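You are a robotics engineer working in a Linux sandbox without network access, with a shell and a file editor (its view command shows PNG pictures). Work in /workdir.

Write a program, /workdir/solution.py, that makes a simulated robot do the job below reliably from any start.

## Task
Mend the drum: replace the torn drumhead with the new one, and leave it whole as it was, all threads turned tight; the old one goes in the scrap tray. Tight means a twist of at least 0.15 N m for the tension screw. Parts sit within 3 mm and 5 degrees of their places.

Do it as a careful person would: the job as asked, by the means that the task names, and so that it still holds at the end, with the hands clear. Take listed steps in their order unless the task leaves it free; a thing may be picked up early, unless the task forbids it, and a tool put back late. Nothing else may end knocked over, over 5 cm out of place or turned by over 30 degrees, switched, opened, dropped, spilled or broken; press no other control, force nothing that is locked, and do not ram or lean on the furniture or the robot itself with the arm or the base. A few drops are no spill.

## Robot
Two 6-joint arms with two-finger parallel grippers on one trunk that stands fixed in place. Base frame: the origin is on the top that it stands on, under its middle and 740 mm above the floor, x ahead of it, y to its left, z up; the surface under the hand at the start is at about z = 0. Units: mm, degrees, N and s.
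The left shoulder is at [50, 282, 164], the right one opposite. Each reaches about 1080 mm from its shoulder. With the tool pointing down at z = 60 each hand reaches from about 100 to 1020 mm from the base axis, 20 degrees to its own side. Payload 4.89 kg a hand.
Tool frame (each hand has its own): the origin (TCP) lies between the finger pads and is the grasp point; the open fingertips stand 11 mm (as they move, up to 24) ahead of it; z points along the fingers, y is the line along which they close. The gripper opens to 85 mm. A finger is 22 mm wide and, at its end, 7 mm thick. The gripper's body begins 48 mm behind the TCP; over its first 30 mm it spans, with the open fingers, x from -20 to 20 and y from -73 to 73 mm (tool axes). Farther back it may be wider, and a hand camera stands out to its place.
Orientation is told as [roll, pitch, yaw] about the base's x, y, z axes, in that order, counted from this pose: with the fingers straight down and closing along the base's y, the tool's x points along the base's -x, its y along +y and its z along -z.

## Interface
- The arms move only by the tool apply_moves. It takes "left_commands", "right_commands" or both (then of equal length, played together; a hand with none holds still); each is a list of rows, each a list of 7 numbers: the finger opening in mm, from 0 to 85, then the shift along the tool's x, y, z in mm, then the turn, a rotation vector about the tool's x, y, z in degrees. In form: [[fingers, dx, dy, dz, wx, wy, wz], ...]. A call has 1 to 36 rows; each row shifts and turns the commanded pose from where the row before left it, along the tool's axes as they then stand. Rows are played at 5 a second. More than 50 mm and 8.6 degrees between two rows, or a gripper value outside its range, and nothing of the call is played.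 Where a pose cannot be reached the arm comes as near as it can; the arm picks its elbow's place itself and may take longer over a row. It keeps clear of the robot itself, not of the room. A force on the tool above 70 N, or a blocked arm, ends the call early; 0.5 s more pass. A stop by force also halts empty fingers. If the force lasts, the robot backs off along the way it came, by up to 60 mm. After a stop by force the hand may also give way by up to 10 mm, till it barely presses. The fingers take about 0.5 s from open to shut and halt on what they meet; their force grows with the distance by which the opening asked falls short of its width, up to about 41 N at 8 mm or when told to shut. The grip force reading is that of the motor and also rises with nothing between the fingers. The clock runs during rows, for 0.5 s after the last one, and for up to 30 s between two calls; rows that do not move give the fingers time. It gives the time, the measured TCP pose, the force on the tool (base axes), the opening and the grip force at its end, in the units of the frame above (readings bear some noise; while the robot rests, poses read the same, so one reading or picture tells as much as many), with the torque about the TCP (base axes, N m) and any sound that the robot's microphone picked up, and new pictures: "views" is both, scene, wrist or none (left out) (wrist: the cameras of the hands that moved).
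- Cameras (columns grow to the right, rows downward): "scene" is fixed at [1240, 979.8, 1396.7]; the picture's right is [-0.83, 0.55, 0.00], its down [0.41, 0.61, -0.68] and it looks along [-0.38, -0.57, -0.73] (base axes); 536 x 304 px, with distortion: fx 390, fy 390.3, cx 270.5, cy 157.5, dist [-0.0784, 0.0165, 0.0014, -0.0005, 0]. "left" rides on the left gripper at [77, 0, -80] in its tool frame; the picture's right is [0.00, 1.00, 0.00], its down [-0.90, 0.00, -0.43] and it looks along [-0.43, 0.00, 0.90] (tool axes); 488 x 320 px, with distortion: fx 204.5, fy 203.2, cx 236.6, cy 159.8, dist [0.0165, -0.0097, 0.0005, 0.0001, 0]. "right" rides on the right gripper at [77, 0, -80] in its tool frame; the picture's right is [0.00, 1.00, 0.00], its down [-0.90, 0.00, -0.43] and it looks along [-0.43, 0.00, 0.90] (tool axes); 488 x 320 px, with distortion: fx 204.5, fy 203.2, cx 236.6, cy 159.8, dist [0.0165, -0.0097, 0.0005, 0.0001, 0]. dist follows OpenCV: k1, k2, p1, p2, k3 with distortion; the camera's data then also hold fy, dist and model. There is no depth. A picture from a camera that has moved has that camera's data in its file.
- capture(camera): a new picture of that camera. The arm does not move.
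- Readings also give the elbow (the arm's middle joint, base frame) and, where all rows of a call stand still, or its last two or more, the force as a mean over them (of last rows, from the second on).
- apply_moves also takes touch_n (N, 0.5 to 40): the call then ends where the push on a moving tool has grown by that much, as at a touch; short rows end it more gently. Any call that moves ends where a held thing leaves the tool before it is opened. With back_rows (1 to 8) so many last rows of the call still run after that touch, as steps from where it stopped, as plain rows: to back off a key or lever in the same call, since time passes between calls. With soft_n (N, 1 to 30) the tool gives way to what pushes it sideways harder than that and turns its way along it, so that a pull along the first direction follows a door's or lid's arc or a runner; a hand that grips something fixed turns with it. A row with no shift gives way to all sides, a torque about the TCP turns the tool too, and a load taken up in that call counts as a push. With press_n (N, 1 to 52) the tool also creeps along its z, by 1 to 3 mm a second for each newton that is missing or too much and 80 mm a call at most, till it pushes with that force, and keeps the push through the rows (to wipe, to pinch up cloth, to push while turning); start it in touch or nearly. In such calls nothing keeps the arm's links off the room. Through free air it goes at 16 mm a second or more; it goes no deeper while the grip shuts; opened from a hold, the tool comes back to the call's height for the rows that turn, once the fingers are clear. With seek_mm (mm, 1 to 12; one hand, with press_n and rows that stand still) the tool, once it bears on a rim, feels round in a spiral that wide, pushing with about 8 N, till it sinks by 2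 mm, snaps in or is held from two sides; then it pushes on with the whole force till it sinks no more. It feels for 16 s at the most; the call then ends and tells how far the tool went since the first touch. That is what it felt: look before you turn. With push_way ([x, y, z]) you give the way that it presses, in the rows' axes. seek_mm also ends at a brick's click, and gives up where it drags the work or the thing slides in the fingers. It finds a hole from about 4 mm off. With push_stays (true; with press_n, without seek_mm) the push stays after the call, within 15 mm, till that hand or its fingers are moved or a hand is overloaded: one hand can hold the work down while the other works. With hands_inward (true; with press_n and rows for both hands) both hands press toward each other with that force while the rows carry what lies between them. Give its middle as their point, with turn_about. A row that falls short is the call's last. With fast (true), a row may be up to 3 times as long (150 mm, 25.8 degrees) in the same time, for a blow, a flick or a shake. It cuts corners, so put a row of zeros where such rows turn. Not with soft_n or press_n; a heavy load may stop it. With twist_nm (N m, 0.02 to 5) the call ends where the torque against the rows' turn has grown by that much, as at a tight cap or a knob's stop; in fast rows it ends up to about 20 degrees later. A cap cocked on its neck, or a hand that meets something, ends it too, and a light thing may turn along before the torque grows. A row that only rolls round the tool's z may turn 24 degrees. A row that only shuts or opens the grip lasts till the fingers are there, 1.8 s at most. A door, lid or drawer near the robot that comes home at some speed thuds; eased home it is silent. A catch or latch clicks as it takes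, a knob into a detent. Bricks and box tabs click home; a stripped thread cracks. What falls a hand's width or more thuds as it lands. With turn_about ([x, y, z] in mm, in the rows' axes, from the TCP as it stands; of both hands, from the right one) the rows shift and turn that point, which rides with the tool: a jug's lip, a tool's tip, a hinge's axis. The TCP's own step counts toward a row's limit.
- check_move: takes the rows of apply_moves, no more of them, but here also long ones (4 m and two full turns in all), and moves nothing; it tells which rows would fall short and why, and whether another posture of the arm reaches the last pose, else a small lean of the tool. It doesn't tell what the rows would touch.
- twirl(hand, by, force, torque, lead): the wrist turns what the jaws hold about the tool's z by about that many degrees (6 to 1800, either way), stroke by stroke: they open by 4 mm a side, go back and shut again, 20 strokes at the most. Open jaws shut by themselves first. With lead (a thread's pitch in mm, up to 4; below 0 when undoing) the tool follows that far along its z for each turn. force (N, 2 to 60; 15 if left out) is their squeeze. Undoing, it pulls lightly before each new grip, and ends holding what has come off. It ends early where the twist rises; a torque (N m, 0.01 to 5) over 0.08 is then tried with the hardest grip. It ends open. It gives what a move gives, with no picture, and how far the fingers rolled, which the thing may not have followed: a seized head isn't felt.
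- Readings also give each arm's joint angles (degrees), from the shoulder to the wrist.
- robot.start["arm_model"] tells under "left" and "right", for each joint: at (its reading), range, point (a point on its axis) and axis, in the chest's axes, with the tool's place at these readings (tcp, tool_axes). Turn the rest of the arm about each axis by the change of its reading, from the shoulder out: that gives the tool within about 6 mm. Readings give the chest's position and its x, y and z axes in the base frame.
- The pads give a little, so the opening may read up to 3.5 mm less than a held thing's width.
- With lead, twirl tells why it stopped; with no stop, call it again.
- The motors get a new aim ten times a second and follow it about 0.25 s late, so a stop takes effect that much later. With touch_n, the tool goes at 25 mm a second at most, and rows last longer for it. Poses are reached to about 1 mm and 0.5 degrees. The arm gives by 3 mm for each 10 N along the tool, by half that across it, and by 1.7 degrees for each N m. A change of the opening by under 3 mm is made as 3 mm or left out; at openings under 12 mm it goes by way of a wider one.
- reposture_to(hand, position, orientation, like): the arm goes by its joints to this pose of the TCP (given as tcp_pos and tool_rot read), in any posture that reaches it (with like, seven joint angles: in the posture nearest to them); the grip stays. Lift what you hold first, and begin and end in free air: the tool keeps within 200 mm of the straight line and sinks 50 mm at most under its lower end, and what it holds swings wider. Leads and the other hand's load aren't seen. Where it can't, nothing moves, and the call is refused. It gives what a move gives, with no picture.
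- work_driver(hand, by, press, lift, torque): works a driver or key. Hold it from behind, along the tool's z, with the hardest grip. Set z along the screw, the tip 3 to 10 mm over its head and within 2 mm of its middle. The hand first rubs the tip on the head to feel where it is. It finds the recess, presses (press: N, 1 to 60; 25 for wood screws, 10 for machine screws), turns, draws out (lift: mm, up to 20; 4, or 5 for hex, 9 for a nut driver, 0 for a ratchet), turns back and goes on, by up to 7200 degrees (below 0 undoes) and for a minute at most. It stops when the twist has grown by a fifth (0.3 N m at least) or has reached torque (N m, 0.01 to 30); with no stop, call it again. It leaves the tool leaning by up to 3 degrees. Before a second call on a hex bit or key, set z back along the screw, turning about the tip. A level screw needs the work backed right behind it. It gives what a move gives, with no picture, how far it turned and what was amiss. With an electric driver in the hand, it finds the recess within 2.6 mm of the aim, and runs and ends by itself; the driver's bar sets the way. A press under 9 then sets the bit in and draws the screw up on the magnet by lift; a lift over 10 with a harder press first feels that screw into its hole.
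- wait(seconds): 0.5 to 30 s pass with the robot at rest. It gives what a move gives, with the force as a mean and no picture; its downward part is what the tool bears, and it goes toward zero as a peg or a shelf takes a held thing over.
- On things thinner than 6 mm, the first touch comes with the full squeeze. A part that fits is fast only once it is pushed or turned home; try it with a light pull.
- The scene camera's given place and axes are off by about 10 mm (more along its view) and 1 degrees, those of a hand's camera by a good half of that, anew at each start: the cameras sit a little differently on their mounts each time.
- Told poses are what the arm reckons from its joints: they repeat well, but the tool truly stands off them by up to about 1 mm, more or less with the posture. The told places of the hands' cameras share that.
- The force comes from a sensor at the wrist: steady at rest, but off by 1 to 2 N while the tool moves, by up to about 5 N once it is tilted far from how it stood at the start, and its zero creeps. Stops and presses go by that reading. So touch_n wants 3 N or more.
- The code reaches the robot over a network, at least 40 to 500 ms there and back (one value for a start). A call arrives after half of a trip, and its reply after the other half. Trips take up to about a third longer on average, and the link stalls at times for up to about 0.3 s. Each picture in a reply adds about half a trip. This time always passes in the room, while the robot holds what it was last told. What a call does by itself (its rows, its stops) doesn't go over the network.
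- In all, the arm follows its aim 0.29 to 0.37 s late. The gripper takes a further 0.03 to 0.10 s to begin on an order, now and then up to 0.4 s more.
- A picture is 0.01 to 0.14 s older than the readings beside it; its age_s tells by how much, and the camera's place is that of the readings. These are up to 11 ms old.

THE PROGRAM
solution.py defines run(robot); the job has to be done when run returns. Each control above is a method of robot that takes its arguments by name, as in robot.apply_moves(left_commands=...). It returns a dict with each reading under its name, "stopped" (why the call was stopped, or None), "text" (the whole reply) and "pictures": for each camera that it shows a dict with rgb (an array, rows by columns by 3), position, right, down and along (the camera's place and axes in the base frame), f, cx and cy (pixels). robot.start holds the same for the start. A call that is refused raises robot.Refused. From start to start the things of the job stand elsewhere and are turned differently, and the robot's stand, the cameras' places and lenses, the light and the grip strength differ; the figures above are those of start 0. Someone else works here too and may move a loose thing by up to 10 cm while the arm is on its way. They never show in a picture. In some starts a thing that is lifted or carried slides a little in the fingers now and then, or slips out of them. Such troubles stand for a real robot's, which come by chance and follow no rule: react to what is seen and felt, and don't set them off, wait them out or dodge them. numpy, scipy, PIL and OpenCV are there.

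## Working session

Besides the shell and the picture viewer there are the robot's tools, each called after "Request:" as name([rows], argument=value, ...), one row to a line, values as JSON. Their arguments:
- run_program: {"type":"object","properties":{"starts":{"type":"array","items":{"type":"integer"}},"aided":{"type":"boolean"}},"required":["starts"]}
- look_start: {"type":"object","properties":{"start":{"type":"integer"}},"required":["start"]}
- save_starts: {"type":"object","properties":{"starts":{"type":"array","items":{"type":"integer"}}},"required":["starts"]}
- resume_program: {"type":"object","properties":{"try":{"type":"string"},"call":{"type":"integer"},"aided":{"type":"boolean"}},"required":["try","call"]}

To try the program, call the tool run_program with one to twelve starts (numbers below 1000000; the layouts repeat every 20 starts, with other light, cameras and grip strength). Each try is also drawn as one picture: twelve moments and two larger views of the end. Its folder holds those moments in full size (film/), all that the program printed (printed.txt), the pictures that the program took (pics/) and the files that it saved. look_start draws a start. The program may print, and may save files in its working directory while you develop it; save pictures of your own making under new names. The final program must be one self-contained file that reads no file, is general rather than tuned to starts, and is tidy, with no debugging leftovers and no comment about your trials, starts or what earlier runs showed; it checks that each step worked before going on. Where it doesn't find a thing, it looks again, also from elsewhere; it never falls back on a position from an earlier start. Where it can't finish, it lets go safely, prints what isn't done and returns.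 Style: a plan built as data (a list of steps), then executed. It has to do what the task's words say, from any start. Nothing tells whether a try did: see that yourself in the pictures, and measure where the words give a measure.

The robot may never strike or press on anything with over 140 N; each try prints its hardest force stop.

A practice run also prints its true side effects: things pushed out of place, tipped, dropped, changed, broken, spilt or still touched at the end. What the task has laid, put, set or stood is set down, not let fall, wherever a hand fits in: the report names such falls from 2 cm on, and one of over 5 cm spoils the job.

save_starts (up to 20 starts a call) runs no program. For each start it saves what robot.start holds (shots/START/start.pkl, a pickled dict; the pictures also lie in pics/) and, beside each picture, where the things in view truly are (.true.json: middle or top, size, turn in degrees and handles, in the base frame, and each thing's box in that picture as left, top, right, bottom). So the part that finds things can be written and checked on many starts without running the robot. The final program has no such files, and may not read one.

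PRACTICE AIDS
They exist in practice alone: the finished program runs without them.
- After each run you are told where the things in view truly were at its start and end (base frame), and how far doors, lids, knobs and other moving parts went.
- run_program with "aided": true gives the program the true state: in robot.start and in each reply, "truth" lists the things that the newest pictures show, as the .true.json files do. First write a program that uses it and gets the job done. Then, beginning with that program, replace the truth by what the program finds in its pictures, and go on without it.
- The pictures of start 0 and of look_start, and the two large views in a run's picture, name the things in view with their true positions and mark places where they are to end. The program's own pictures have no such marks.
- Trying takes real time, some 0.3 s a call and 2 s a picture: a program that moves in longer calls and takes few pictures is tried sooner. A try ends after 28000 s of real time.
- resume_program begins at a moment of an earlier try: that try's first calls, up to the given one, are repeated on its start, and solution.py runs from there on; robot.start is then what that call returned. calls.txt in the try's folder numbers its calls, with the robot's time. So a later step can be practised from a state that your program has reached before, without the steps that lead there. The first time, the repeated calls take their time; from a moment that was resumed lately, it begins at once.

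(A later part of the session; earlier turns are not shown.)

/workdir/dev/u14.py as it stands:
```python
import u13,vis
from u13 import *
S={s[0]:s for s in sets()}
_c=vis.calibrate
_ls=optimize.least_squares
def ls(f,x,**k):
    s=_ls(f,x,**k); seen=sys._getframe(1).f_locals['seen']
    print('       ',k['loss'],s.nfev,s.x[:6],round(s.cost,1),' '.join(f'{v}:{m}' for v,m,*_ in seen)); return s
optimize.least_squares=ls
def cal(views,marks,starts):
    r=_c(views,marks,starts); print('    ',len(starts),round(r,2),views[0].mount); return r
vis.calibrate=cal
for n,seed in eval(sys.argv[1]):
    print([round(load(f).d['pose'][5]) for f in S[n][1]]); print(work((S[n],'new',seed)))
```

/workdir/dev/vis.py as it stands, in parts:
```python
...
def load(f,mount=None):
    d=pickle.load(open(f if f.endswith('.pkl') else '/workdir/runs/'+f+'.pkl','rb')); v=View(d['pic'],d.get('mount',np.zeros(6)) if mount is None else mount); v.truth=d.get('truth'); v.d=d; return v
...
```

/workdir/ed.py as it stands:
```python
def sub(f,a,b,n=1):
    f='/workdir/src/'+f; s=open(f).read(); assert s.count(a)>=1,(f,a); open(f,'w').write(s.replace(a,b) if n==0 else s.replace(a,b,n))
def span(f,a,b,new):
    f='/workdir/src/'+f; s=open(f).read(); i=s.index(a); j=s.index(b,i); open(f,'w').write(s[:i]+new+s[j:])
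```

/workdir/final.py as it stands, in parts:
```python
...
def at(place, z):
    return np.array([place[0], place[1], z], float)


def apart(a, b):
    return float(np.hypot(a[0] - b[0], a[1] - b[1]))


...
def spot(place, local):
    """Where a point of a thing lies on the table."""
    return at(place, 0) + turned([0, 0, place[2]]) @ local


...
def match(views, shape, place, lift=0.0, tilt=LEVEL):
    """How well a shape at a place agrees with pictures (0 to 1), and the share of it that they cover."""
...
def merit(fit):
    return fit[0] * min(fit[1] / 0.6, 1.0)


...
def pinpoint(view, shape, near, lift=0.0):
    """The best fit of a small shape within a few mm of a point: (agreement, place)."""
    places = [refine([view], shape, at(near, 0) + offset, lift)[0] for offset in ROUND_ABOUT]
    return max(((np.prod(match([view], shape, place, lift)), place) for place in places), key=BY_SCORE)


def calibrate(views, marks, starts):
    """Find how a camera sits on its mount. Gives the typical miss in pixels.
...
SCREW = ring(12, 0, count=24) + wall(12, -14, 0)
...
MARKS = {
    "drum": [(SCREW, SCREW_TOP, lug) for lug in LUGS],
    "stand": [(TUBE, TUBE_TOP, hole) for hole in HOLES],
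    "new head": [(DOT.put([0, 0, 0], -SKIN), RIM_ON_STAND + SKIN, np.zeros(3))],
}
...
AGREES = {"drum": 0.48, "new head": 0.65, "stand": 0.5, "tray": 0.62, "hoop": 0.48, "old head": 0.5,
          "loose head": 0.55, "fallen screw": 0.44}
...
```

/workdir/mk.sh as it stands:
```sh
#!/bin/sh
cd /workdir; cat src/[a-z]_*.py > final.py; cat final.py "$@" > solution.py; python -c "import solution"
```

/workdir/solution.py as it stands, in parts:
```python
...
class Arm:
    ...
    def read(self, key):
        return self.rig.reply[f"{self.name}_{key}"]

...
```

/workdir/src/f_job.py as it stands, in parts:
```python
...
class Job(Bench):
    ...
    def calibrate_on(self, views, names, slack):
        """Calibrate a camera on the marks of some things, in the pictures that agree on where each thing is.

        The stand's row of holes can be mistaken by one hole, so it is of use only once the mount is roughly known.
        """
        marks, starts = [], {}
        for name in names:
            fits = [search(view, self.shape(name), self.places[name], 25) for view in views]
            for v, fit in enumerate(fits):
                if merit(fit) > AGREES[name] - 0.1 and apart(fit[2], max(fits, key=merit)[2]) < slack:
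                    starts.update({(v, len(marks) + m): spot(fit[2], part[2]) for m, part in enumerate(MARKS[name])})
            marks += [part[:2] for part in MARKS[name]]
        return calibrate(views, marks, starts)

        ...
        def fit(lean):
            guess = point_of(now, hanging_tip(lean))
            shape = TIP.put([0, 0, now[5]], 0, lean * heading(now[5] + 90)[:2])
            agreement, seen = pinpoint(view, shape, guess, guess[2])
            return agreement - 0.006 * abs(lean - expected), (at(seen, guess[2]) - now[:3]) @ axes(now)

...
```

```bash
cd /workdir; cat > /tmp/e7.py <<'EOF'
from ed import *
span('f_job.py','''            for v, fit in enumerate(fits):
                if merit(fit) > AGREES[name] - 0.1 and apart''','''        return calibrate(views, marks, starts)''','''            best = max(fits, key=merit)[2]
            good = [v for v, fit in enumerate(fits) if merit(fit) > AGREES[name] - 0.1 and apart(fit[2], best) < slack]
            for shape, z, point in MARKS[name]:
                starts.update({(v, len(marks)): pinpoint(views[v], shape, spot(fits[v][2], point), z)[1] for v in good})
                marks.append((shape, z))
''')
EOF
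PYTHONPATH=$PYTHONPATH:dev:. python /tmp/e7.py; ./mk.sh; awk 'length>120' final.py; cp v/solution_061.py solution.py; cd dev;  time python u14.py "(('023_start21l',2),('032_start107l',2),('061_start607r',3),('032_start109r',0))" | cut -c1-200; cat > u15.py <<'EOF'
from vis import *
for m in ([2.9,2.3,11.1,.9,.88,-.43],[-1.5,.2,9.1,1,.2,-.1]):
    E=[]
    for f in sorted(glob.glob('/workdir/runs/023_start21/v0*l.pkl'))[:30]:
        v=load(f,np.array(m))
        for t in v.truth:
            if t['name']=='tension screw' and 'centre' in t and t['tilt']<3 and t['centre'][2]<100:
                c=np.array(t['centre']); 
                if match([v],SCREW,at(c,0),c[2]+33.5)[1]==1:
                    a,p=pinpoint(v,SCREW,c,c[2]+33.5)
                    if a>.7: E.append(apart(p,c))
    print(m,len(E),np.percentile(E,[50,90]))
EOF
python u15.py
```

```text
[0, 0, -176, -176, 94, 94]
        soft_l1 16 [ 3.06  1.46 11.02  1.15  0.85 -0.35] 0.2 4:1 2:2 4:2 5:2 2:3 3:3
        soft_l1 19 [ 2.91  2.67 13.51  0.65  0.78 -0.3 ] 0.2 0:2 1:2 2:2 2:3 3:3 4:1 4:2 5:2
        cauchy 4 [ 2.88  2.71 13.37  0.64  0.77 -0.31] 0.2 0:2 1:2 2:2 2:3 3:3 4:2 4:1 5:2
     22 inf [ 2.88  2.71 13.37  0.64  0.77 -0.31]
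        soft_l1 14 [ 3.03  2.32 11.33  0.86  0.88 -0.36] 1.1 4:1 1:2 2:2 4:2 5:2 2:3 3:3 0:5 1:5 2:5 3:5 0:6 1:6 2:6 3:6 0:7 1:7 2:7 0:8 1:8 2:8
        soft_l1 7 [ 2.23  1.68 11.69  0.83  0.78 -0.2 ] 1.6 0:2 0:5 0:6 0:7 0:8 1:2 1:5 1:6 1:7 1:8 2:2 2:3 2:5 2:6 2:7 2:8 3:3 3:5 3:6 4:1 4:2 5:2
        cauchy 15 [ 3.08  2.34 11.21  0.89  0.9  -0.42] 0.9 0:2 0:5 0:6 0:7 0:8 1:2 1:5 1:6 1:7 1:8 2:2 2:5 2:6 2:7 2:8 2:3 3:5 3:6 3:3 4:2 4:1 5:2
     38 0.08 [ 3.08  2.34 11.21  0.89  0.9  -0.42]
('023_start21l', 2, True, 3.5, array([ 3.1,  2.3, 11.2,  0.9,  0.9, -0.4]), array([-1.5,  0.2,  9.1,  1. ,  0.2, -0.1]), 29.045658092)
[0, 0, -170, -81, 10, 99]
        soft_l1 39 [-0.43  3.82  8.89  0.85 -0.25  0.33] 0.1 4:0 5:0 2:1 4:1 2:2 1:3 2:3 4:3
        soft_l1 26 [ 0.93  3.96 11.85  0.59  0.03  0.55] 0.2 1:3 2:1 2:2 2:3 3:2 4:0 4:1 4:3 5:0 5:2
        cauchy 25 [ 0.77  4.04 11.61  0.6  -0.    0.54] 0.1 1:3 2:3 2:1 2:2 3:2 4:3 4:1 4:0 5:2 5:0
     20 inf [ 0.77  4.04 11.61  0.6  -0.    0.54]
        soft_l1 13 [1.03 4.71 9.45 0.61 0.03 0.63] 0.6 4:0 5:0 2:1 4:1 2:2 3:2 5:2 1:3 2:3 4:3 0:5 1:5 0:6 1:6 2:6 0:7 1:7 2:7 0:8 1:8 2:8 4:8
        soft_l1 5 [1.11 4.63 9.35 0.63 0.04 0.63] 0.7 0:5 0:6 0:7 0:8 1:3 1:5 1:6 1:7 1:8 2:1 2:2 2:3 2:6 2:7 2:8 3:2 4:0 4:1 4:3 4:8 5:0 5:2
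        cauchy 12 [1.35 4.47 9.47 0.65 0.1  0.64] 0.5 0:5 0:6 0:7 0:8 1:5 1:6 1:7 1:8 1:3 2:6 2:7 2:8 2:3 2:1 2:2 3:2 4:8 4:3 4:1 4:0 5:2 5:0
     36 0.06 [1.35 4.47 9.47 0.65 0.1  0.64]
('032_start107l', 2, True, 0.3, array([1.4, 4.5, 9.5, 0.7, 0.1, 0.6]), array([1.4, 4.5, 9.5, 0.6, 0.1, 0.7]), 30.342273344)
[0, 0, -121, -121, 105, 149]
        soft_l1 34 [ 1.62 -4.97  8.73 -0.2   0.05  0.02] 0.3 4:0 5:0 1:1 2:1 1:2 4:2 5:2 2:3 3:3 0:4 1:4
        soft_l1 8 [ 1.8  -3.69  8.6  -0.45  0.09 -0.04] 0.3 0:4 1:1 1:2 1:4 2:1 2:3 3:1 3:3 4:0 4:2 5:0 5:2
        cauchy 29 [ 1.78 -4.31  8.29 -0.34  0.09 -0.1 ] 0.3 0:4 1:4 1:1 1:2 2:1 2:3 3:1 3:3 4:2 4:0 5:2 5:0
     23 inf [ 1.78 -4.31  8.29 -0.34  0.09 -0.1 ]
        soft_l1 12 [ 1.28 -3.61  6.89 -0.3   0.01 -0.11] 1.2 4:0 5:0 1:1 2:1 3:1 1:2 4:2 5:2 2:3 3:3 0:4 1:4 0:5 1:5 2:5 3:5 0:6 1:6 2:6 3:6 0:7 1:7 2:7 3:7 0:8 1:8
        soft_l1 6 [ 1.3  -3.73  6.91 -0.28  0.02 -0.14] 1.2 0:4 0:5 0:6 0:7 0:8 1:1 1:2 1:4 1:5 1:6 1:7 1:8 2:1 2:3 2:5 2:6 2:7 3:1 3:3 3:5 3:6 3:7 4:0 4:2 5:0 5:2
        cauchy 24 [ 1.41 -3.59  6.87 -0.29  0.04 -0.25] 0.9 0:4 0:5 0:6 0:7 0:8 1:4 1:5 1:6 1:7 1:8 1:1 1:2 2:5 2:6 2:7 2:1 2:3 3:5 3:6 3:7 3:1 3:3 4:2 4:0 5:2 5:0
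     39 0.1 [ 1.41 -3.59  6.87 -0.29  0.04 -0.25]
('061_start607r', 3, True, 28.3, array([ 1.4, -3.6,  6.9, -0.3,  0. , -0.2]), array([-6.5, 21.9, 18.7, -0.5, -0.2, -0.2]), 31.661096929000003)
[0, 0, -106, -16, 75, 165]
        soft_l1 24 [  0.06   0.74 -13.43   0.02  -0.12   0.22] 0.1 1:1 1:2 1:3 0:4 1:4 5:4
        soft_l1 20 [ -0.46   0.77 -13.36   0.03  -0.2    0.27] 0.2 0:4 1:1 1:2 1:3 1:4 2:1 2:2 2:3 4:1 4:2 4:3 5:4
        cauchy 6 [ -1.24   0.53 -11.72  -0.01  -0.33   0.1 ] 0.2 0:4 1:4 1:1 1:2 1:3 2:1 2:2 2:3 4:1 4:2 4:3 5:4
     8 inf [ -1.24   0.53 -11.72  -0.01  -0.33   0.1 ]
        soft_l1 21 [ -1.06  -0.25 -12.96   0.21  -0.3    0.24] 0.7 2:0 3:0 4:0 1:1 2:1 4:1 1:2 2:2 4:2 1:3 2:3 4:3 0:4 1:4 5:4 0:5 4:5 0:6 4:6 5:6 0:7 5:7
        soft_l1 29 [ -1.58   0.77 -11.28  -0.05  -0.37  -0.  ] 0.9 0:4 0:5 0:6 0:7 1:1 1:2 1:3 1:4 1:5 1:6 2:0 2:1 2:2 2:3 3:0 3:7 4:0 4:1 4:2 4:3 4:5 4:6 5:0 5:4 5:6 5:7
        cauchy 29 [ -1.44   0.7  -12.06  -0.02  -0.35   0.06] 0.6 0:4 0:5 0:6 0:7 1:4 1:5 1:6 1:1 1:2 1:3 2:1 2:2 2:3 2:0 3:7 3:0 4:5 4:6 4:1 4:2 4:3 4:0 5:4 5:6 5:7 5:2
     36 0.08 [ -1.44   0.7  -12.06  -0.02  -0.35   0.06]
('032_start109r', 0, True, 95.1, array([ -1.4,   0.7, -12.1,  -0. ,  -0.3,   0.1]), array([ 0. , -0.4, 95.6, -0.2, -0.1,  1. ]), 26.889931207000004)
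[2.9, 2.3, 11.1, 0.9, 0.88, -0.43] 19 [1.31 2.01]
[-1.5, 0.2, 9.1, 1, 0.2, -0.1] 19 [2.91 4.37]
real	1m59.093s
user	1m58.988s
sys	0m0.164s
```

```bash
cd /workdir; cat > /tmp/e8.py <<'EOF'
from ed import *
span('f_job.py','''            best = max(fits, key=merit)[2]
            good = ''','''        return calibrate(views, marks, starts)''','''            best = max(fits, key=merit)[2]
            good = [v for v, fit in enumerate(fits) if merit(fit) > AGREES[name] - 0.1 and apart(fit[2], best) < slack]
            for shape, z, point in MARKS[name]:
                for v in good:
                    start = spot(fits[v][2], point)
                    if match([views[v]], shape, start, z)[1] == 1:
                        starts[v, len(marks)] = pinpoint(views[v], shape, start, z)[1]
                marks.append((shape, z))
''')
EOF
PYTHONPATH=$PYTHONPATH:dev:. python /tmp/e8.py; ./mk.sh; awk 'length>120' final.py; cp v/solution_061.py solution.py; cd dev; nohup python u13.py new '[5]' 1 > /tmp/u13_new.txt 2>&1 &
sleep 560
```

```text
(no output)
```

```bash
for i in $(seq 57); do pgrep -f 'u13.py new' >/dev/null || break; sleep 10; done; cat /tmp/u13_new.txt
```

```text
(no output)
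```

```bash
for i in $(seq 57); do test -s /tmp/u13_new.txt && break; sleep 10; done; cat /tmp/u13_new.txt
```

```text
(no output)
```

```bash
for i in $(seq 57); do test -s /tmp/u13_new.txt && break; sleep 10; done; cat /tmp/u13_new.txt
```

```text
(no output)
```

```bash
ps -eo pid,etime,time,pcpu,cmd | grep u13 | head; for i in $(seq 55); do test -s /tmp/u13_new.txt && break; sleep 10; done; cat /tmp/u13_new.txt
```

```text
 5520       00:00 00:00:00  0.0 grep u13
237 ok 236 err pct [ 0.2   0.4   1.33 95.2 ] cpu 20.34828041825739
018_start1l 5 False 6.6 [0. 0. 0. 0. 0. 0.] [-0.4  3.4 -7.9  0.6 -0.4  0.2]
018_start8l 5 True 34.3 [-0.8 -0.5  7.2  0.7  0.1 -0.5] [36.1 18.8 42.6 -0.3  5.8  1.9]
023_start21l 5 True 3.4 [ 2.9  2.4 11.2  0.9  0.9 -0.4] [-1.5  0.2  9.1  1.   0.2 -0.1]
032_start109r 5 True 95.2 [ -1.    0.4 -12.4   0.1  -0.3   0.1] [ 0.  -0.4 95.6 -0.2 -0.1  1. ]
061_start607r 5 True 28.1 [ 1.4 -3.6  7.  -0.3  0.  -0.2] [-6.5 21.9 18.7 -0.5 -0.2 -0.2]
```

```bash
cd /workdir/dev; python u14.py "(('018_start1l',5),)" | cut -c1-180; cd ..; ./mk.sh; awk 'length>120' final.py; cmp final.py solution.py; mkdir -p v/src_062; cp src/*.py v/src_062/; cp final.py v/solution_062.py; python -m pyflakes solution.py 2>&1 | head
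```

```text
[0, 0, -175, -175, 50, 94]
        soft_l1 38 [ 0.49  4.05 -5.25  0.32 -0.26  0.3 ] 0.2 4:0 1:1 4:1 1:2 2:2 3:2 4:2 5:2 2:3 3:3
        soft_l1 14 [ 0.68  3.22 -5.33  0.48 -0.25  0.24] 1.7 0:2 1:2 2:2 2:3 3:3 4:1 4:2 5:2
        cauchy 18 [ 1.49  4.04 -4.18  0.23 -0.13  0.4 ] 0.5 0:2 1:2 2:2 2:3 3:3 4:2 4:1 5:2
     11 inf [ 1.49  4.04 -4.18  0.23 -0.13  0.4 ]
        soft_l1 16 [-0.7  -2.34 -9.63  1.91 -0.4  -0.37] 1.5 4:1 1:2 2:2 4:2 5:2 2:3 3:3 4:5
        soft_l1 13 [-0.39  2.47 -7.54  0.73 -0.41  0.12] 2.3 0:2 0:5 1:2 1:5 2:2 2:3 2:5 3:3 3:5 4:1 4:2 4:5 5:2
        cauchy 19 [ 0.1   2.13 -7.19  0.78 -0.33  0.11] 0.5 0:2 0:5 1:2 1:5 2:2 2:5 2:3 3:5 3:3 4:2 4:5 4:1 5:2
     10 inf [ 0.1   2.13 -7.19  0.78 -0.33  0.11]
('018_start1l', 5, False, 6.6, array([0., 0., 0., 0., 0., 0.]), array([-0.4,  3.4, -7.9,  0.6, -0.4,  0.2]), 15.112073719999998)
python3.13: No module named pyflakes
```

Request:
run_program(starts=[807,811,812,813,814,815,816,817,818,819,821,828])

```text
start 807: the program ran to its end; ended at 1551 s after 684 calls; force stops 0; side effects: none; picture: runs/062_start807/film.png
truly, at the start (base frame, mm): small drum middle [619.0, -139.0, 50.0], turned 86.0 degrees; new drumhead middle [427.0, -371.0, 40.0], turned 100.0 degrees; drum hoop middle [619.0, -139.0, 102.0], turned 86.0 degrees; tension screw middle [556.0, -67.0, 94.0], turned 86.0 degrees; tension screw middle [547.0, -202.0, 94.0], turned 86.0 degrees; tension screw middle [683.0, -211.0, 94.0], turned 86.0 degrees; tension screw middle [691.0, -76.0, 94.0], turned 86.0 degrees; torn drumhead middle [619.0, -139.0, 92.0], turned 86.0 degrees; scrap tray top [457.0, 230.0, 5.0], turned 96.0 degrees; scrap tray middle [457.0, 230.0, 14.0], turned 96.0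 degrees; drumhead stand middle [427.0, -371.0, 24.0], turned 100.0 degrees; screw stand middle [465.0, 14.0, 23.0], turned 107.0 degrees
truly, at the end (base frame, mm): small drum middle [617.0, -136.0, 50.0], turned 86.0 degrees; new drumhead middle [617.0, -136.0, 92.0], turned 135.0 degrees; drum hoop middle [617.0, -137.0, 102.0], turned 86.0 degrees; tension screw middle [554.0, -64.0, 94.0], turned 173.0 degrees; tension screw middle [545.0, -199.0, 94.0], turned 157.0 degrees; tension screw middle [680.0, -208.0, 94.0], turned 165.0 degrees; tension screw middle [689.0, -73.0, 94.0], turned 172.0 degrees; torn drumhead middle [456.0, 231.0, 14.0], turned 87.0 degrees; scrap tray top [457.0, 230.0, 5.0], turned 96.0 degrees; drum leaflet middle [198.0, -112.0, 133.0], turned 89.0 degrees; drumhead stand middle [427.0, -371.0, 24.0], turned 100.0 degrees; scrap tray middle [457.0, 230.0, 14.0], turned 96.0 degrees
The drum is mended.

start 811: the program ran to its end; ended at 1617 s after 678 calls; force stops 0; side effects: none; picture: runs/062_start811/film.png
truly, at the start (base frame, mm): small drum middle [540.0, -55.0, 50.0], turned 109.0 degrees; new drumhead middle [433.0, -312.0, 40.0], turned 79.0 degrees; drum hoop middle [540.0, -55.0, 102.0], turned 109.0 degrees; tension screw middle [454.0, -13.0, 94.0], turned 109.0 degrees; tension screw middle [498.0, -142.0, 94.0], turned 109.0 degrees; tension screw middle [626.0, -98.0, 94.0], turned 109.0 degrees; tension screw middle [582.0, 31.0, 94.0], turned 109.0 degrees; torn drumhead middle [540.0, -55.0, 92.0], turned 109.0 degrees; scrap tray top [451.0, 276.0, 5.0], turned 103.0 degrees; scrap tray middle [451.0, 276.0, 14.0], turned 103.0 degrees; screw stand middle [488.0, 107.0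, 23.0], turned 93.0 degrees; drumhead stand middle [433.0, -312.0, 24.0], turned 79.0 degrees
truly, at the end (base frame, mm): small drum middle [539.0, -49.0, 50.0], turned 108.0 degrees; new drumhead middle [539.0, -47.0, 92.0], turned 77.0 degrees; drum hoop middle [540.0, -48.0, 102.0], turned 108.0 degrees; tension screw middle [453.0, -6.0, 94.0], turned -173.0 degrees; tension screw middle [496.0, -135.0, 94.0], turned -165.0 degrees; tension screw middle [625.0, -92.0, 94.0], turned 156.0 degrees; tension screw middle [582.0, 37.0, 94.0], turned 176.0 degrees; torn drumhead middle [451.0, 280.0, 14.0], turned 110.0 degrees; scrap tray top [451.0, 276.0, 5.0], turned 103.0 degrees; drumhead stand middle [433.0, -312.0, 24.0], turned 79.0 degrees; drum leaflet middle [199.0, -60.0, 133.0], turned 89.0 degrees; scrap tray middle [451.0, 276.0, 14.0], turned 103.0 degrees
The drum is mended.

start 812: the program ran to its end; ended at 1590 s after 683 calls; force stops 0; side effects: none; picture: runs/062_start812/film.png
truly, at the start (base frame, mm): small drum middle [470.0, -97.0, 50.0], turned 98.0 degrees; new drumhead middle [445.0, -325.0, 40.0], turned 100.0 degrees; drum hoop middle [470.0, -97.0, 102.0], turned 98.0 degrees; tension screw middle [394.0, -40.0, 94.0], turned 98.0 degrees; tension screw middle [413.0, -174.0, 94.0], turned 98.0 degrees; tension screw middle [547.0, -155.0, 94.0], turned 98.0 degrees; tension screw middle [528.0, -21.0, 94.0], turned 98.0 degrees; torn drumhead middle [470.0, -97.0, 92.0], turned 98.0 degrees; scrap tray top [451.0, 300.0, 5.0], turned 115.0 degrees; screw stand middle [454.0, 94.0, 23.0], turned 92.0 degrees; drumhead stand middle [445.0, -325.0, 24.0], turned 100.0 degrees; scrap tray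 middle [451.0, 300.0, 14.0], turned 115.0 degrees; drum leaflet middle [197.0, -98.0, 133.0], turned 89.0 degrees
truly, at the end (base frame, mm): small drum middle [468.0, -97.0, 50.0], turned 98.0 degrees; new drumhead middle [469.0, -97.0, 92.0], turned 128.0 degrees; drum hoop middle [469.0, -96.0, 102.0], turned 8.0 degrees; tension screw middle [391.0, -39.0, 94.0], turned 174.0 degrees; tension screw middle [411.0, -174.0, 94.0], turned -169.0 degrees; tension screw middle [545.0, -154.0, 94.0], turned 175.0 degrees; tension screw middle [526.0, -20.0, 94.0], turned 178.0 degrees; torn drumhead middle [447.0, 300.0, 14.0], turned 99.0 degrees; scrap tray top [451.0, 300.0, 5.0], turned 115.0 degrees; drum leaflet middle [197.0, -98.0, 133.0], turned 89.0 degrees; drumhead stand middle [445.0, -325.0, 24.0], turned 100.0 degrees; scrap tray middle [451.0, 300.0, 14.0], turned 115.0 degrees
put the hoop back: what the left hand held has left its fingers
The drum is mended.

start 813: the program ran to its end; ended at 1695 s after 689 calls; force stops 0; side effects: none; picture: runs/062_start813/film.png
truly, at the start (base frame, mm): small drum middle [592.0, -119.0, 50.0], turned 97.0 degrees; new drumhead middle [416.0, -329.0, 40.0], turned 94.0 degrees; drum hoop middle [592.0, -119.0, 102.0], turned 97.0 degrees; tension screw middle [516.0, -59.0, 94.0], turned 97.0 degrees; tension screw middle [532.0, -194.0, 94.0], turned 97.0 degrees; tension screw middle [667.0, -178.0, 94.0], turned 97.0 degrees; tension screw middle [651.0, -44.0, 94.0], turned 97.0 degrees; torn drumhead middle [592.0, -119.0, 92.0], turned 97.0 degrees; scrap tray top [454.0, 298.0, 5.0], turned 97.0 degrees; screw stand middle [524.0, 74.0, 23.0], turned 101.0 degrees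; drumhead stand middle [416.0, -329.0, 24.0], turned 94.0 degrees; scrap tray middle [454.0, 298.0, 14.0], turned 97.0 degrees
truly, at the end (base frame, mm): small drum middle [594.0, -114.0, 50.0], turned 95.0 degrees; new drumhead middle [593.0, -114.0, 92.0], turned 98.0 degrees; drum hoop middle [593.0, -115.0, 102.0], turned 95.0 degrees; tension screw middle [520.0, -52.0, 94.0], turned 169.0 degrees; tension screw middle [532.0, -187.0, 94.0], turned -175.0 degrees; tension screw middle [668.0, -175.0, 94.0], turned 169.0 degrees; tension screw middle [656.0, -40.0, 94.0], turned 179.0 degrees; torn drumhead middle [456.0, 299.0, 14.0], turned 101.0 degrees; scrap tray top [454.0, 298.0, 5.0], turned 97.0 degrees; drumhead stand middle [416.0, -329.0, 24.0], turned 94.0 degrees; drum leaflet middle [200.0, -75.0, 133.0], turned 90.0 degrees; scrap tray middle [454.0, 298.0, 14.0], turned 97.0 degrees
The drum is mended.

start 814: the program ran to its end; ended at 1634 s after 671 calls; force stops 0; side effects: none; picture: runs/062_start814/film.png
truly, at the start (base frame, mm): small drum middle [537.0, -86.0, 50.0], turned 54.0 degrees; new drumhead middle [410.0, -338.0, 40.0], turned 88.0 degrees; drum hoop middle [537.0, -86.0, 102.0], turned 54.0 degrees; tension screw middle [522.0, 9.0, 94.0], turned 54.0 degrees; tension screw middle [442.0, -101.0, 94.0], turned 54.0 degrees; tension screw middle [552.0, -180.0, 94.0], turned 54.0 degrees; tension screw middle [632.0, -70.0, 94.0], turned 54.0 degrees; torn drumhead middle [537.0, -86.0, 92.0], turned 54.0 degrees; scrap tray top [461.0, 266.0, 5.0], turned 92.0 degrees; drumhead stand middle [410.0, -338.0, 24.0], turned 88.0 degrees; screw stand middle [453.0, 98.0, 23.0], turned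 101.0 degrees; scrap tray middle [461.0, 266.0, 14.0], turned 92.0 degrees
truly, at the end (base frame, mm): small drum middle [538.0, -81.0, 50.0], turned 53.0 degrees; new drumhead middle [539.0, -81.0, 92.0], turned 102.0 degrees; drum hoop middle [539.0, -80.0, 102.0], turned 53.0 degrees; tension screw middle [525.0, 14.0, 94.0], turned 138.0 degrees; tension screw middle [443.0, -94.0, 94.0], turned 137.0 degrees; tension screw middle [551.0, -176.0, 94.0], turned 141.0 degrees; tension screw middle [633.0, -68.0, 94.0], turned 140.0 degrees; torn drumhead middle [459.0, 269.0, 14.0], turned 54.0 degrees; scrap tray top [461.0, 266.0, 5.0], turned 92.0 degrees; drumhead stand middle [410.0, -338.0, 24.0], turned 88.0 degrees; drum leaflet middle [197.0, -88.0, 133.0], turned 92.0 degrees; scrap tray middle [461.0, 266.0, 14.0], turned 92.0 degrees
The drum is mended.

start 815: the program ran to its end; ended at 1703 s after 684 calls; force stops 0; side effects: none; picture: runs/062_start815/film.png
truly, at the start (base frame, mm): small drum middle [498.0, -110.0, 50.0], turned 81.0 degrees; new drumhead middle [442.0, -311.0, 40.0], turned 92.0 degrees; drum hoop middle [498.0, -110.0, 102.0], turned 81.0 degrees; tension screw middle [441.0, -32.0, 94.0], turned 81.0 degrees; tension screw middle [420.0, -167.0, 94.0], turned 81.0 degrees; tension screw middle [554.0, -187.0, 94.0], turned 81.0 degrees; tension screw middle [575.0, -53.0, 94.0], turned 81.0 degrees; torn drumhead middle [498.0, -110.0, 92.0], turned 81.0 degrees; scrap tray top [457.0, 295.0, 5.0], turned 84.0 degrees; drumhead stand middle [442.0, -311.0, 24.0], turned 92.0 degrees; screw stand middle [518.0, 62.0, 23.0], turned 90.0 degrees; scrap tray middle [457.0, 295.0, 14.0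], turned 84.0 degrees; drum leaflet middle [200.0, -75.0, 133.0], turned 90.0 degrees
truly, at the end (base frame, mm): small drum middle [491.0, -106.0, 50.0], turned 76.0 degrees; new drumhead middle [491.0, -106.0, 92.0], turned 127.0 degrees; drum hoop middle [490.0, -106.0, 102.0], turned 77.0 degrees; tension screw middle [441.0, -24.0, 94.0], turned 90.0 degrees; tension screw middle [409.0, -156.0, 94.0], turned 155.0 degrees; tension screw middle [541.0, -188.0, 94.0], turned 166.0 degrees; tension screw middle [573.0, -56.0, 94.0], turned 133.0 degrees; torn drumhead middle [455.0, 298.0, 14.0], turned 80.0 degrees; scrap tray top [457.0, 295.0, 5.0], turned 84.0 degrees; drumhead stand middle [442.0, -311.0, 24.0], turned 92.0 degrees; drum leaflet middle [200.0, -75.0, 133.0], turned 90.0 degrees; scrap tray middle [457.0, 295.0, 14.0], turned 84.0 degrees
The drum is mended.

start 816: the program ran to its end; ended at 1896 s after 735 calls; force stops 0; side effects: none; picture: runs/062_start816/film.png
truly, at the start (base frame, mm): small drum middle [514.0, -63.0, 50.0], turned 99.0 degrees; new drumhead middle [446.0, -343.0, 40.0], turned 113.0 degrees; drum hoop middle [514.0, -63.0, 102.0], turned 99.0 degrees; tension screw middle [436.0, -6.0, 94.0], turned 99.0 degrees; tension screw middle [457.0, -140.0, 94.0], turned 99.0 degrees; tension screw middle [591.0, -119.0, 94.0], turned 99.0 degrees; tension screw middle [570.0, 15.0, 94.0], turned 99.0 degrees; torn drumhead middle [514.0, -63.0, 92.0], turned 99.0 degrees; scrap tray top [458.0, 254.0, 5.0], turned 100.0 degrees; drumhead stand middle [446.0, -343.0, 24.0], turned 113.0 degrees; screw stand middle [513.0, 89.0, 23.0], turned 89.0 degrees; scrap tray middle [458.0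, 254.0, 14.0], turned 100.0 degrees; drum leaflet middle [199.0, -82.0, 133.0], turned 90.0 degrees
truly, at the end (base frame, mm): small drum middle [513.0, -62.0, 50.0], turned 93.0 degrees; new drumhead middle [513.0, -63.0, 92.0], turned 130.0 degrees; drum hoop middle [513.0, -63.0, 102.0], turned 93.0 degrees; tension screw middle [442.0, 2.0, 94.0], turned 156.0 degrees; tension screw middle [449.0, -133.0, 94.0], turned 157.0 degrees; tension screw middle [584.0, -126.0, 94.0], turned 141.0 degrees; tension screw middle [577.0, 9.0, 94.0], turned 173.0 degrees; torn drumhead middle [460.0, 255.0, 14.0], turned 98.0 degrees; scrap tray top [458.0, 254.0, 5.0], turned 100.0 degrees; drum leaflet middle [199.0, -82.0, 133.0], turned 90.0 degrees; drumhead stand middle [446.0, -343.0, 24.0], turned 113.0 degrees; scrap tray middle [458.0, 254.0, 14.0], turned 100.0 degrees
The drum is mended.

start 817: the program ran to its end; ended at 1507 s after 681 calls; force stops 0; side effects: none; picture: runs/062_start817/film.png
truly, at the start (base frame, mm): small drum middle [506.0, -72.0, 50.0], turned 70.0 degrees; new drumhead middle [435.0, -340.0, 40.0], turned 104.0 degrees; drum hoop middle [506.0, -72.0, 102.0], turned 70.0 degrees; tension screw middle [465.0, 15.0, 94.0], turned 70.0 degrees; tension screw middle [419.0, -113.0, 94.0], turned 70.0 degrees; tension screw middle [547.0, -159.0, 94.0], turned 70.0 degrees; tension screw middle [593.0, -31.0, 94.0], turned 70.0 degrees; torn drumhead middle [506.0, -72.0, 92.0], turned 70.0 degrees; scrap tray top [459.0, 305.0, 5.0], turned 98.0 degrees; screw stand middle [505.0, 123.0, 23.0], turned 77.0 degrees; scrap tray middle [459.0, 305.0, 14.0], turned 98.0 degrees; drumhead stand middle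 [435.0, -340.0, 24.0], turned 104.0 degrees
truly, at the end (base frame, mm): small drum middle [501.0, -70.0, 50.0], turned 69.0 degrees; new drumhead middle [502.0, -70.0, 92.0], turned 111.0 degrees; drum hoop middle [501.0, -70.0, 102.0], turned 69.0 degrees; tension screw middle [462.0, 18.0, 94.0], turned 100.0 degrees; tension screw middle [413.0, -109.0, 94.0], turned 157.0 degrees; tension screw middle [540.0, -157.0, 94.0], turned 131.0 degrees; tension screw middle [589.0, -31.0, 94.0], turned 133.0 degrees; torn drumhead middle [460.0, 307.0, 14.0], turned 70.0 degrees; scrap tray top [459.0, 305.0, 5.0], turned 98.0 degrees; drum leaflet middle [207.0, -88.0, 133.0], turned 90.0 degrees; drumhead stand middle [435.0, -340.0, 24.0], turned 104.0 degrees; scrap tray middle [459.0, 305.0, 14.0], turned 98.0 degrees
The drum is mended.

start 818: the program ran to its end; ended at 1529 s after 685 calls; force stops 0; side effects: none; picture: runs/062_start818/film.png
truly, at the start (base frame, mm): small drum middle [619.0, -222.0, 50.0], turned 114.0 degrees; new drumhead middle [407.0, -337.0, 40.0], turned 88.0 degrees; drum hoop middle [619.0, -222.0, 102.0], turned 114.0 degrees; tension screw middle [529.0, -187.0, 94.0], turned 114.0 degrees; tension screw middle [584.0, -312.0, 94.0], turned 114.0 degrees; tension screw middle [708.0, -257.0, 94.0], turned 114.0 degrees; tension screw middle [654.0, -133.0, 94.0], turned 114.0 degrees; torn drumhead middle [619.0, -222.0, 92.0], turned 114.0 degrees; scrap tray top [474.0, 257.0, 5.0], turned 89.0 degrees; screw stand middle [513.0, 57.0, 23.0], turned 109.0 degrees; drumhead stand middle [407.0, -337.0, 24.0], turned 88.0 degrees; scrap tray middle [474.0, 257.0, 14.0], turned 89.0 degrees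; drum leaflet middle [197.0, -43.0, 133.0], turned 89.0 degrees
truly, at the end (base frame, mm): small drum middle [617.0, -220.0, 50.0], turned 114.0 degrees; new drumhead middle [617.0, -221.0, 92.0], turned 110.0 degrees; drum hoop middle [617.0, -221.0, 102.0], turned 114.0 degrees; tension screw middle [527.0, -185.0, 94.0], turned -162.0 degrees; tension screw middle [582.0, -310.0, 94.0], turned -165.0 degrees; tension screw middle [706.0, -255.0, 94.0], turned -161.0 degrees; tension screw middle [651.0, -131.0, 94.0], turned 178.0 degrees; torn drumhead middle [475.0, 257.0, 14.0], turned 115.0 degrees; scrap tray top [474.0, 257.0, 5.0], turned 89.0 degrees; drumhead stand middle [407.0, -337.0, 24.0], turned 88.0 degrees; drum leaflet middle [197.0, -43.0, 133.0], turned 89.0 degrees; scrap tray middle [474.0, 257.0, 14.0], turned 89.0 degrees
The drum is mended.

start 819: the program ran to its end; ended at 1620 s after 722 calls; force stops 0; side effects: none; picture: runs/062_start819/film.png
truly, at the start (base frame, mm): small drum middle [608.0, -102.0, 50.0], turned 99.0 degrees; new drumhead middle [422.0, -317.0, 40.0], turned 77.0 degrees; drum hoop middle [608.0, -102.0, 102.0], turned 99.0 degrees; tension screw middle [531.0, -46.0, 94.0], turned 99.0 degrees; tension screw middle [551.0, -180.0, 94.0], turned 99.0 degrees; tension screw middle [686.0, -159.0, 94.0], turned 99.0 degrees; tension screw middle [665.0, -25.0, 94.0], turned 99.0 degrees; torn drumhead middle [608.0, -102.0, 92.0], turned 99.0 degrees; scrap tray top [454.0, 258.0, 5.0], turned 95.0 degrees; scrap tray middle [454.0, 258.0, 14.0], turned 95.0 degrees; screw stand middle [528.0, 69.0, 23.0], turned 89.0 degrees; drumhead stand middle [422.0, -317.0,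 24.0], turned 77.0 degrees
truly, at the end (base frame, mm): small drum middle [606.0, -99.0, 50.0], turned 96.0 degrees; new drumhead middle [606.0, -99.0, 92.0], turned 82.0 degrees; drum hoop middle [607.0, -99.0, 102.0], turned 97.0 degrees; tension screw middle [531.0, -39.0, 94.0], turned 174.0 degrees; tension screw middle [546.0, -174.0, 94.0], turned 171.0 degrees; tension screw middle [681.0, -158.0, 94.0], turned 171.0 degrees; tension screw middle [666.0, -23.0, 94.0], turned -178.0 degrees; torn drumhead middle [452.0, 260.0, 14.0], turned 99.0 degrees; scrap tray top [454.0, 258.0, 5.0], turned 95.0 degrees; drumhead stand middle [422.0, -317.0, 24.0], turned 77.0 degrees; drum leaflet middle [199.0, -65.0, 133.0], turned 90.0 degrees; scrap tray middle [454.0, 258.0, 14.0], turned 95.0 degrees
The drum is mended.

start 821: the program ran to its end; ended at 1725 s after 673 calls; force stops 0; side effects: none; picture: runs/062_start821/film.png
truly, at the start (base frame, mm): small drum middle [614.0, -225.0, 50.0], turned 99.0 degrees; new drumhead middle [410.0, -320.0, 40.0], turned 90.0 degrees; drum hoop middle [614.0, -225.0, 102.0], turned 99.0 degrees; tension screw middle [537.0, -168.0, 94.0], turned 99.0 degrees; tension screw middle [558.0, -302.0, 94.0], turned 99.0 degrees; tension screw middle [692.0, -281.0, 94.0], turned 99.0 degrees; tension screw middle [671.0, -147.0, 94.0], turned 99.0 degrees; torn drumhead middle [614.0, -225.0, 92.0], turned 99.0 degrees; scrap tray top [464.0, 273.0, 5.0], turned 107.0 degrees; screw stand middle [548.0, 63.0, 23.0], turned 112.0 degrees; drumhead stand middle [410.0, -320.0, 24.0], turned 90.0 degrees; scrap tray middle [464.0, 273.0, 14.0], turned 107.0 degrees; drum leaflet middle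 [201.0, -77.0, 133.0], turned 91.0 degrees
truly, at the end (base frame, mm): small drum middle [612.0, -221.0, 50.0], turned 99.0 degrees; new drumhead middle [612.0, -221.0, 92.0], turned 109.0 degrees; drum hoop middle [612.0, -222.0, 102.0], turned 99.0 degrees; tension screw middle [534.0, -164.0, 94.0], turned 172.0 degrees; tension screw middle [555.0, -298.0, 94.0], turned -174.0 degrees; tension screw middle [689.0, -277.0, 94.0], turned 170.0 degrees; tension screw middle [668.0, -143.0, 94.0], turned 176.0 degrees; torn drumhead middle [464.0, 275.0, 14.0], turned 102.0 degrees; scrap tray top [464.0, 273.0, 5.0], turned 107.0 degrees; drumhead stand middle [410.0, -320.0, 24.0], turned 90.0 degrees; drum leaflet middle [201.0, -77.0, 133.0], turned 91.0 degrees; scrap tray middle [464.0, 273.0, 14.0], turned 107.0 degrees
The drum is mended.

start 828: the program ran to its end; ended at 1821 s after 690 calls; force stops 0; side effects: none; picture: runs/062_start828/film.png
truly, at the start (base frame, mm): small drum middle [585.0, -147.0, 50.0], turned 133.0 degrees; new drumhead middle [409.0, -390.0, 40.0], turned 88.0 degrees; drum hoop middle [585.0, -147.0, 102.0], turned 133.0 degrees; tension screw middle [489.0, -144.0, 94.0], turned 133.0 degrees; tension screw middle [581.0, -243.0, 94.0], turned 133.0 degrees; tension screw middle [681.0, -151.0, 94.0], turned 133.0 degrees; tension screw middle [588.0, -52.0, 94.0], turned 133.0 degrees; torn drumhead middle [585.0, -147.0, 92.0], turned 133.0 degrees; scrap tray top [457.0, 214.0, 5.0], turned 107.0 degrees; drum leaflet middle [205.0, -152.0, 133.0], turned 90.0 degrees; drumhead stand middle [409.0, -390.0, 24.0], turned 88.0 degrees; scrap tray middle [457.0, 214.0, 14.0], turned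 107.0 degrees; screw stand middle [560.0, 13.0, 23.0], turned 91.0 degrees
truly, at the end (base frame, mm): small drum middle [586.0, -136.0, 50.0], turned 129.0 degrees; new drumhead middle [586.0, -135.0, 92.0], turned 107.0 degrees; drum hoop middle [586.0, -136.0, 102.0], turned 130.0 degrees; tension screw middle [490.0, -126.0, 94.0], turned -171.0 degrees; tension screw middle [576.0, -232.0, 94.0], turned -152.0 degrees; tension screw middle [681.0, -146.0, 94.0], turned -137.0 degrees; tension screw middle [595.0, -41.0, 94.0], turned -144.0 degrees; torn drumhead middle [459.0, 217.0, 14.0], turned 132.0 degrees; scrap tray top [457.0, 214.0, 5.0], turned 107.0 degrees; drum leaflet middle [207.0, -153.0, 133.0], turned 91.0 degrees; drumhead stand middle [409.0, -390.0, 24.0], turned 88.0 degrees; scrap tray middle [457.0, 214.0, 14.0], turned 107.0 degrees
The drum is mended.
```

```bash
cd /workdir; cmp solution.py runs/062_start807/solution.py && cmp solution.py v/solution_062.py && echo "same as tested build"; wc -l solution.py; awk 'length>120' solution.py | wc -l; grep -nE 'open\(|pickle|truth|TRUTH|SPY|import (os|sys|time)|print\(' solution.py; python - <<'EOF'
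import ast,re,collections
src=open('/workdir/solution.py').read(); t=ast.parse(src)
names=[n.name for n in ast.walk(t) if isinstance(n,(ast.FunctionDef,ast.ClassDef))]
for n in t.body:
    if isinstance(n,ast.Assign): names+=[x.id for tg in n.targets for x in ast.walk(tg) if isinstance(x,ast.Name)]
words=collections.Counter(re.findall(r'\w+',src))
print('unused:',[n for n in names if words[n]<2 and not n.startswith('__')])
EOF
grep -h . runs/062_*/printed.txt | sort | uniq -c; grep -n '#' solution.py | grep -v -- '-----'
```

```text
same as tested build
2059 solution.py
0
2048:            print(f"{name}: {trouble}")
2057:            print("Not done:", "; ".join(name for name, *_ in PLAN[index:]))
2059:    print("The drum is mended.")
unused: []
     12 The drum is mended.
      1 put the hoop back: what the left hand held has left its fingers
1003:# A way to take a lying screw: how far from the middle of its head, how far short of its axis, and how wide it
1004:# is there; the hand's yaw from the screw's direction, its roll about the screw, and its slant.
1019:# A way to hold the hoop: where on it, the hand's yaw from there, and its slant.
```

View /workdir/runs/062_start812/film.png

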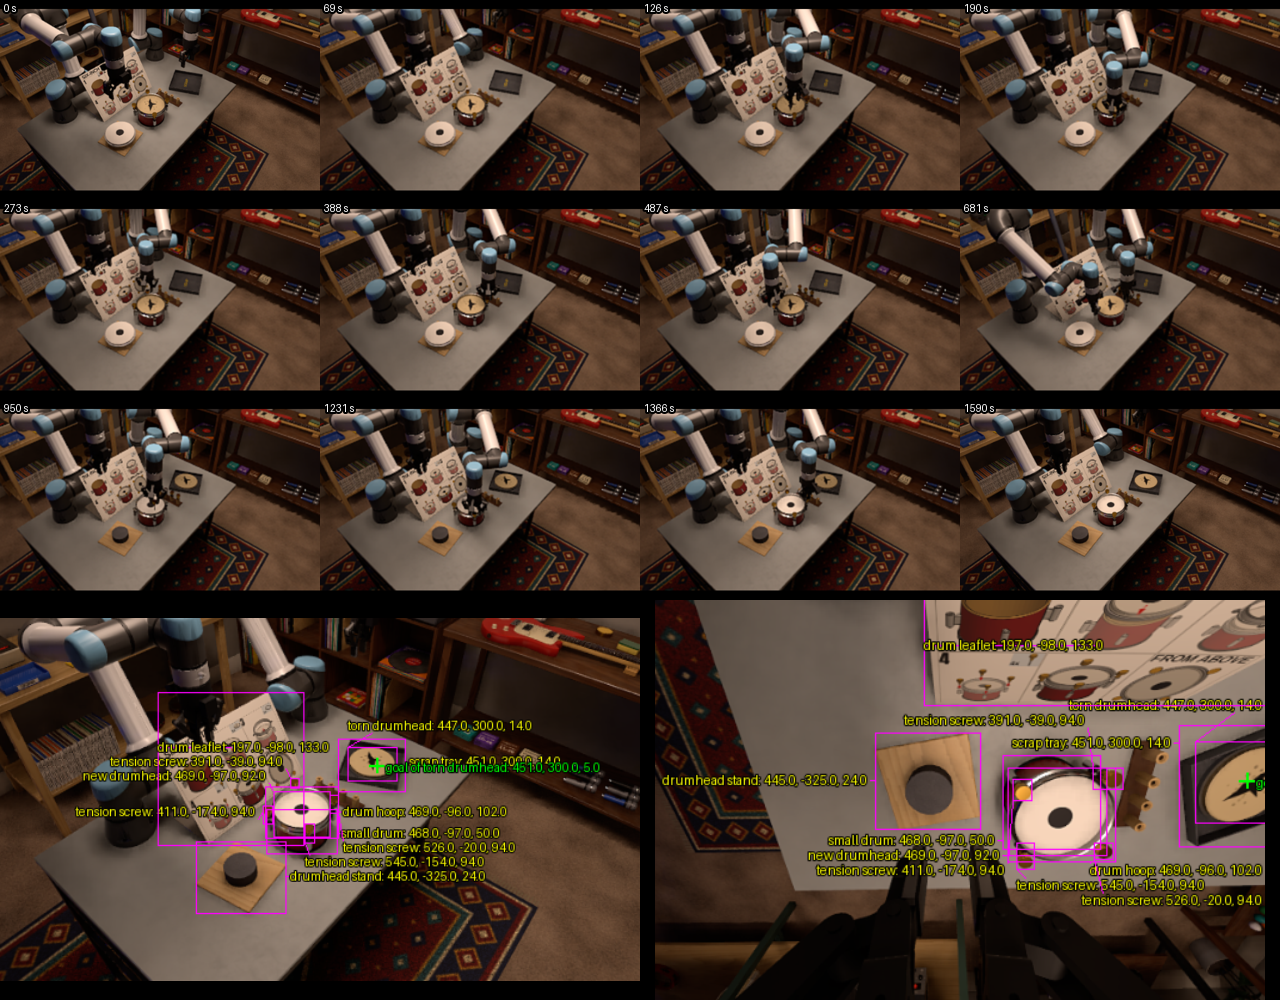

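```bash
cd /workdir && cmp solution.py runs/062_start807/solution.py && echo same && python3 -c "import ast;ast.parse(open('solution.py').read());print('parses')" && wc -l solution.py && ls -d runs/062* && for d in runs/062*; do echo "== $d"; cat $d/printed.txt | tail -n 8; done
```

```text
same
parses
2059 solution.py
runs/062_start807
runs/062_start811
runs/062_start812
runs/062_start813
runs/062_start814
runs/062_start815
runs/062_start816
runs/062_start817
runs/062_start818
runs/062_start819
runs/062_start821
runs/062_start828
== runs/062_start807
The drum is mended.
== runs/062_start811
The drum is mended.
== runs/062_start812
put the hoop back: what the left hand held has left its fingers
The drum is mended.
== runs/062_start813
The drum is mended.
== runs/062_start814
The drum is mended.
== runs/062_start815
The drum is mended.
== runs/062_start816
The drum is mended.
== runs/062_start817
The drum is mended.
== runs/062_start818
The drum is mended.
== runs/062_start819
The drum is mended.
== runs/062_start821
The drum is mended.
== runs/062_start828
The drum is mended.
```

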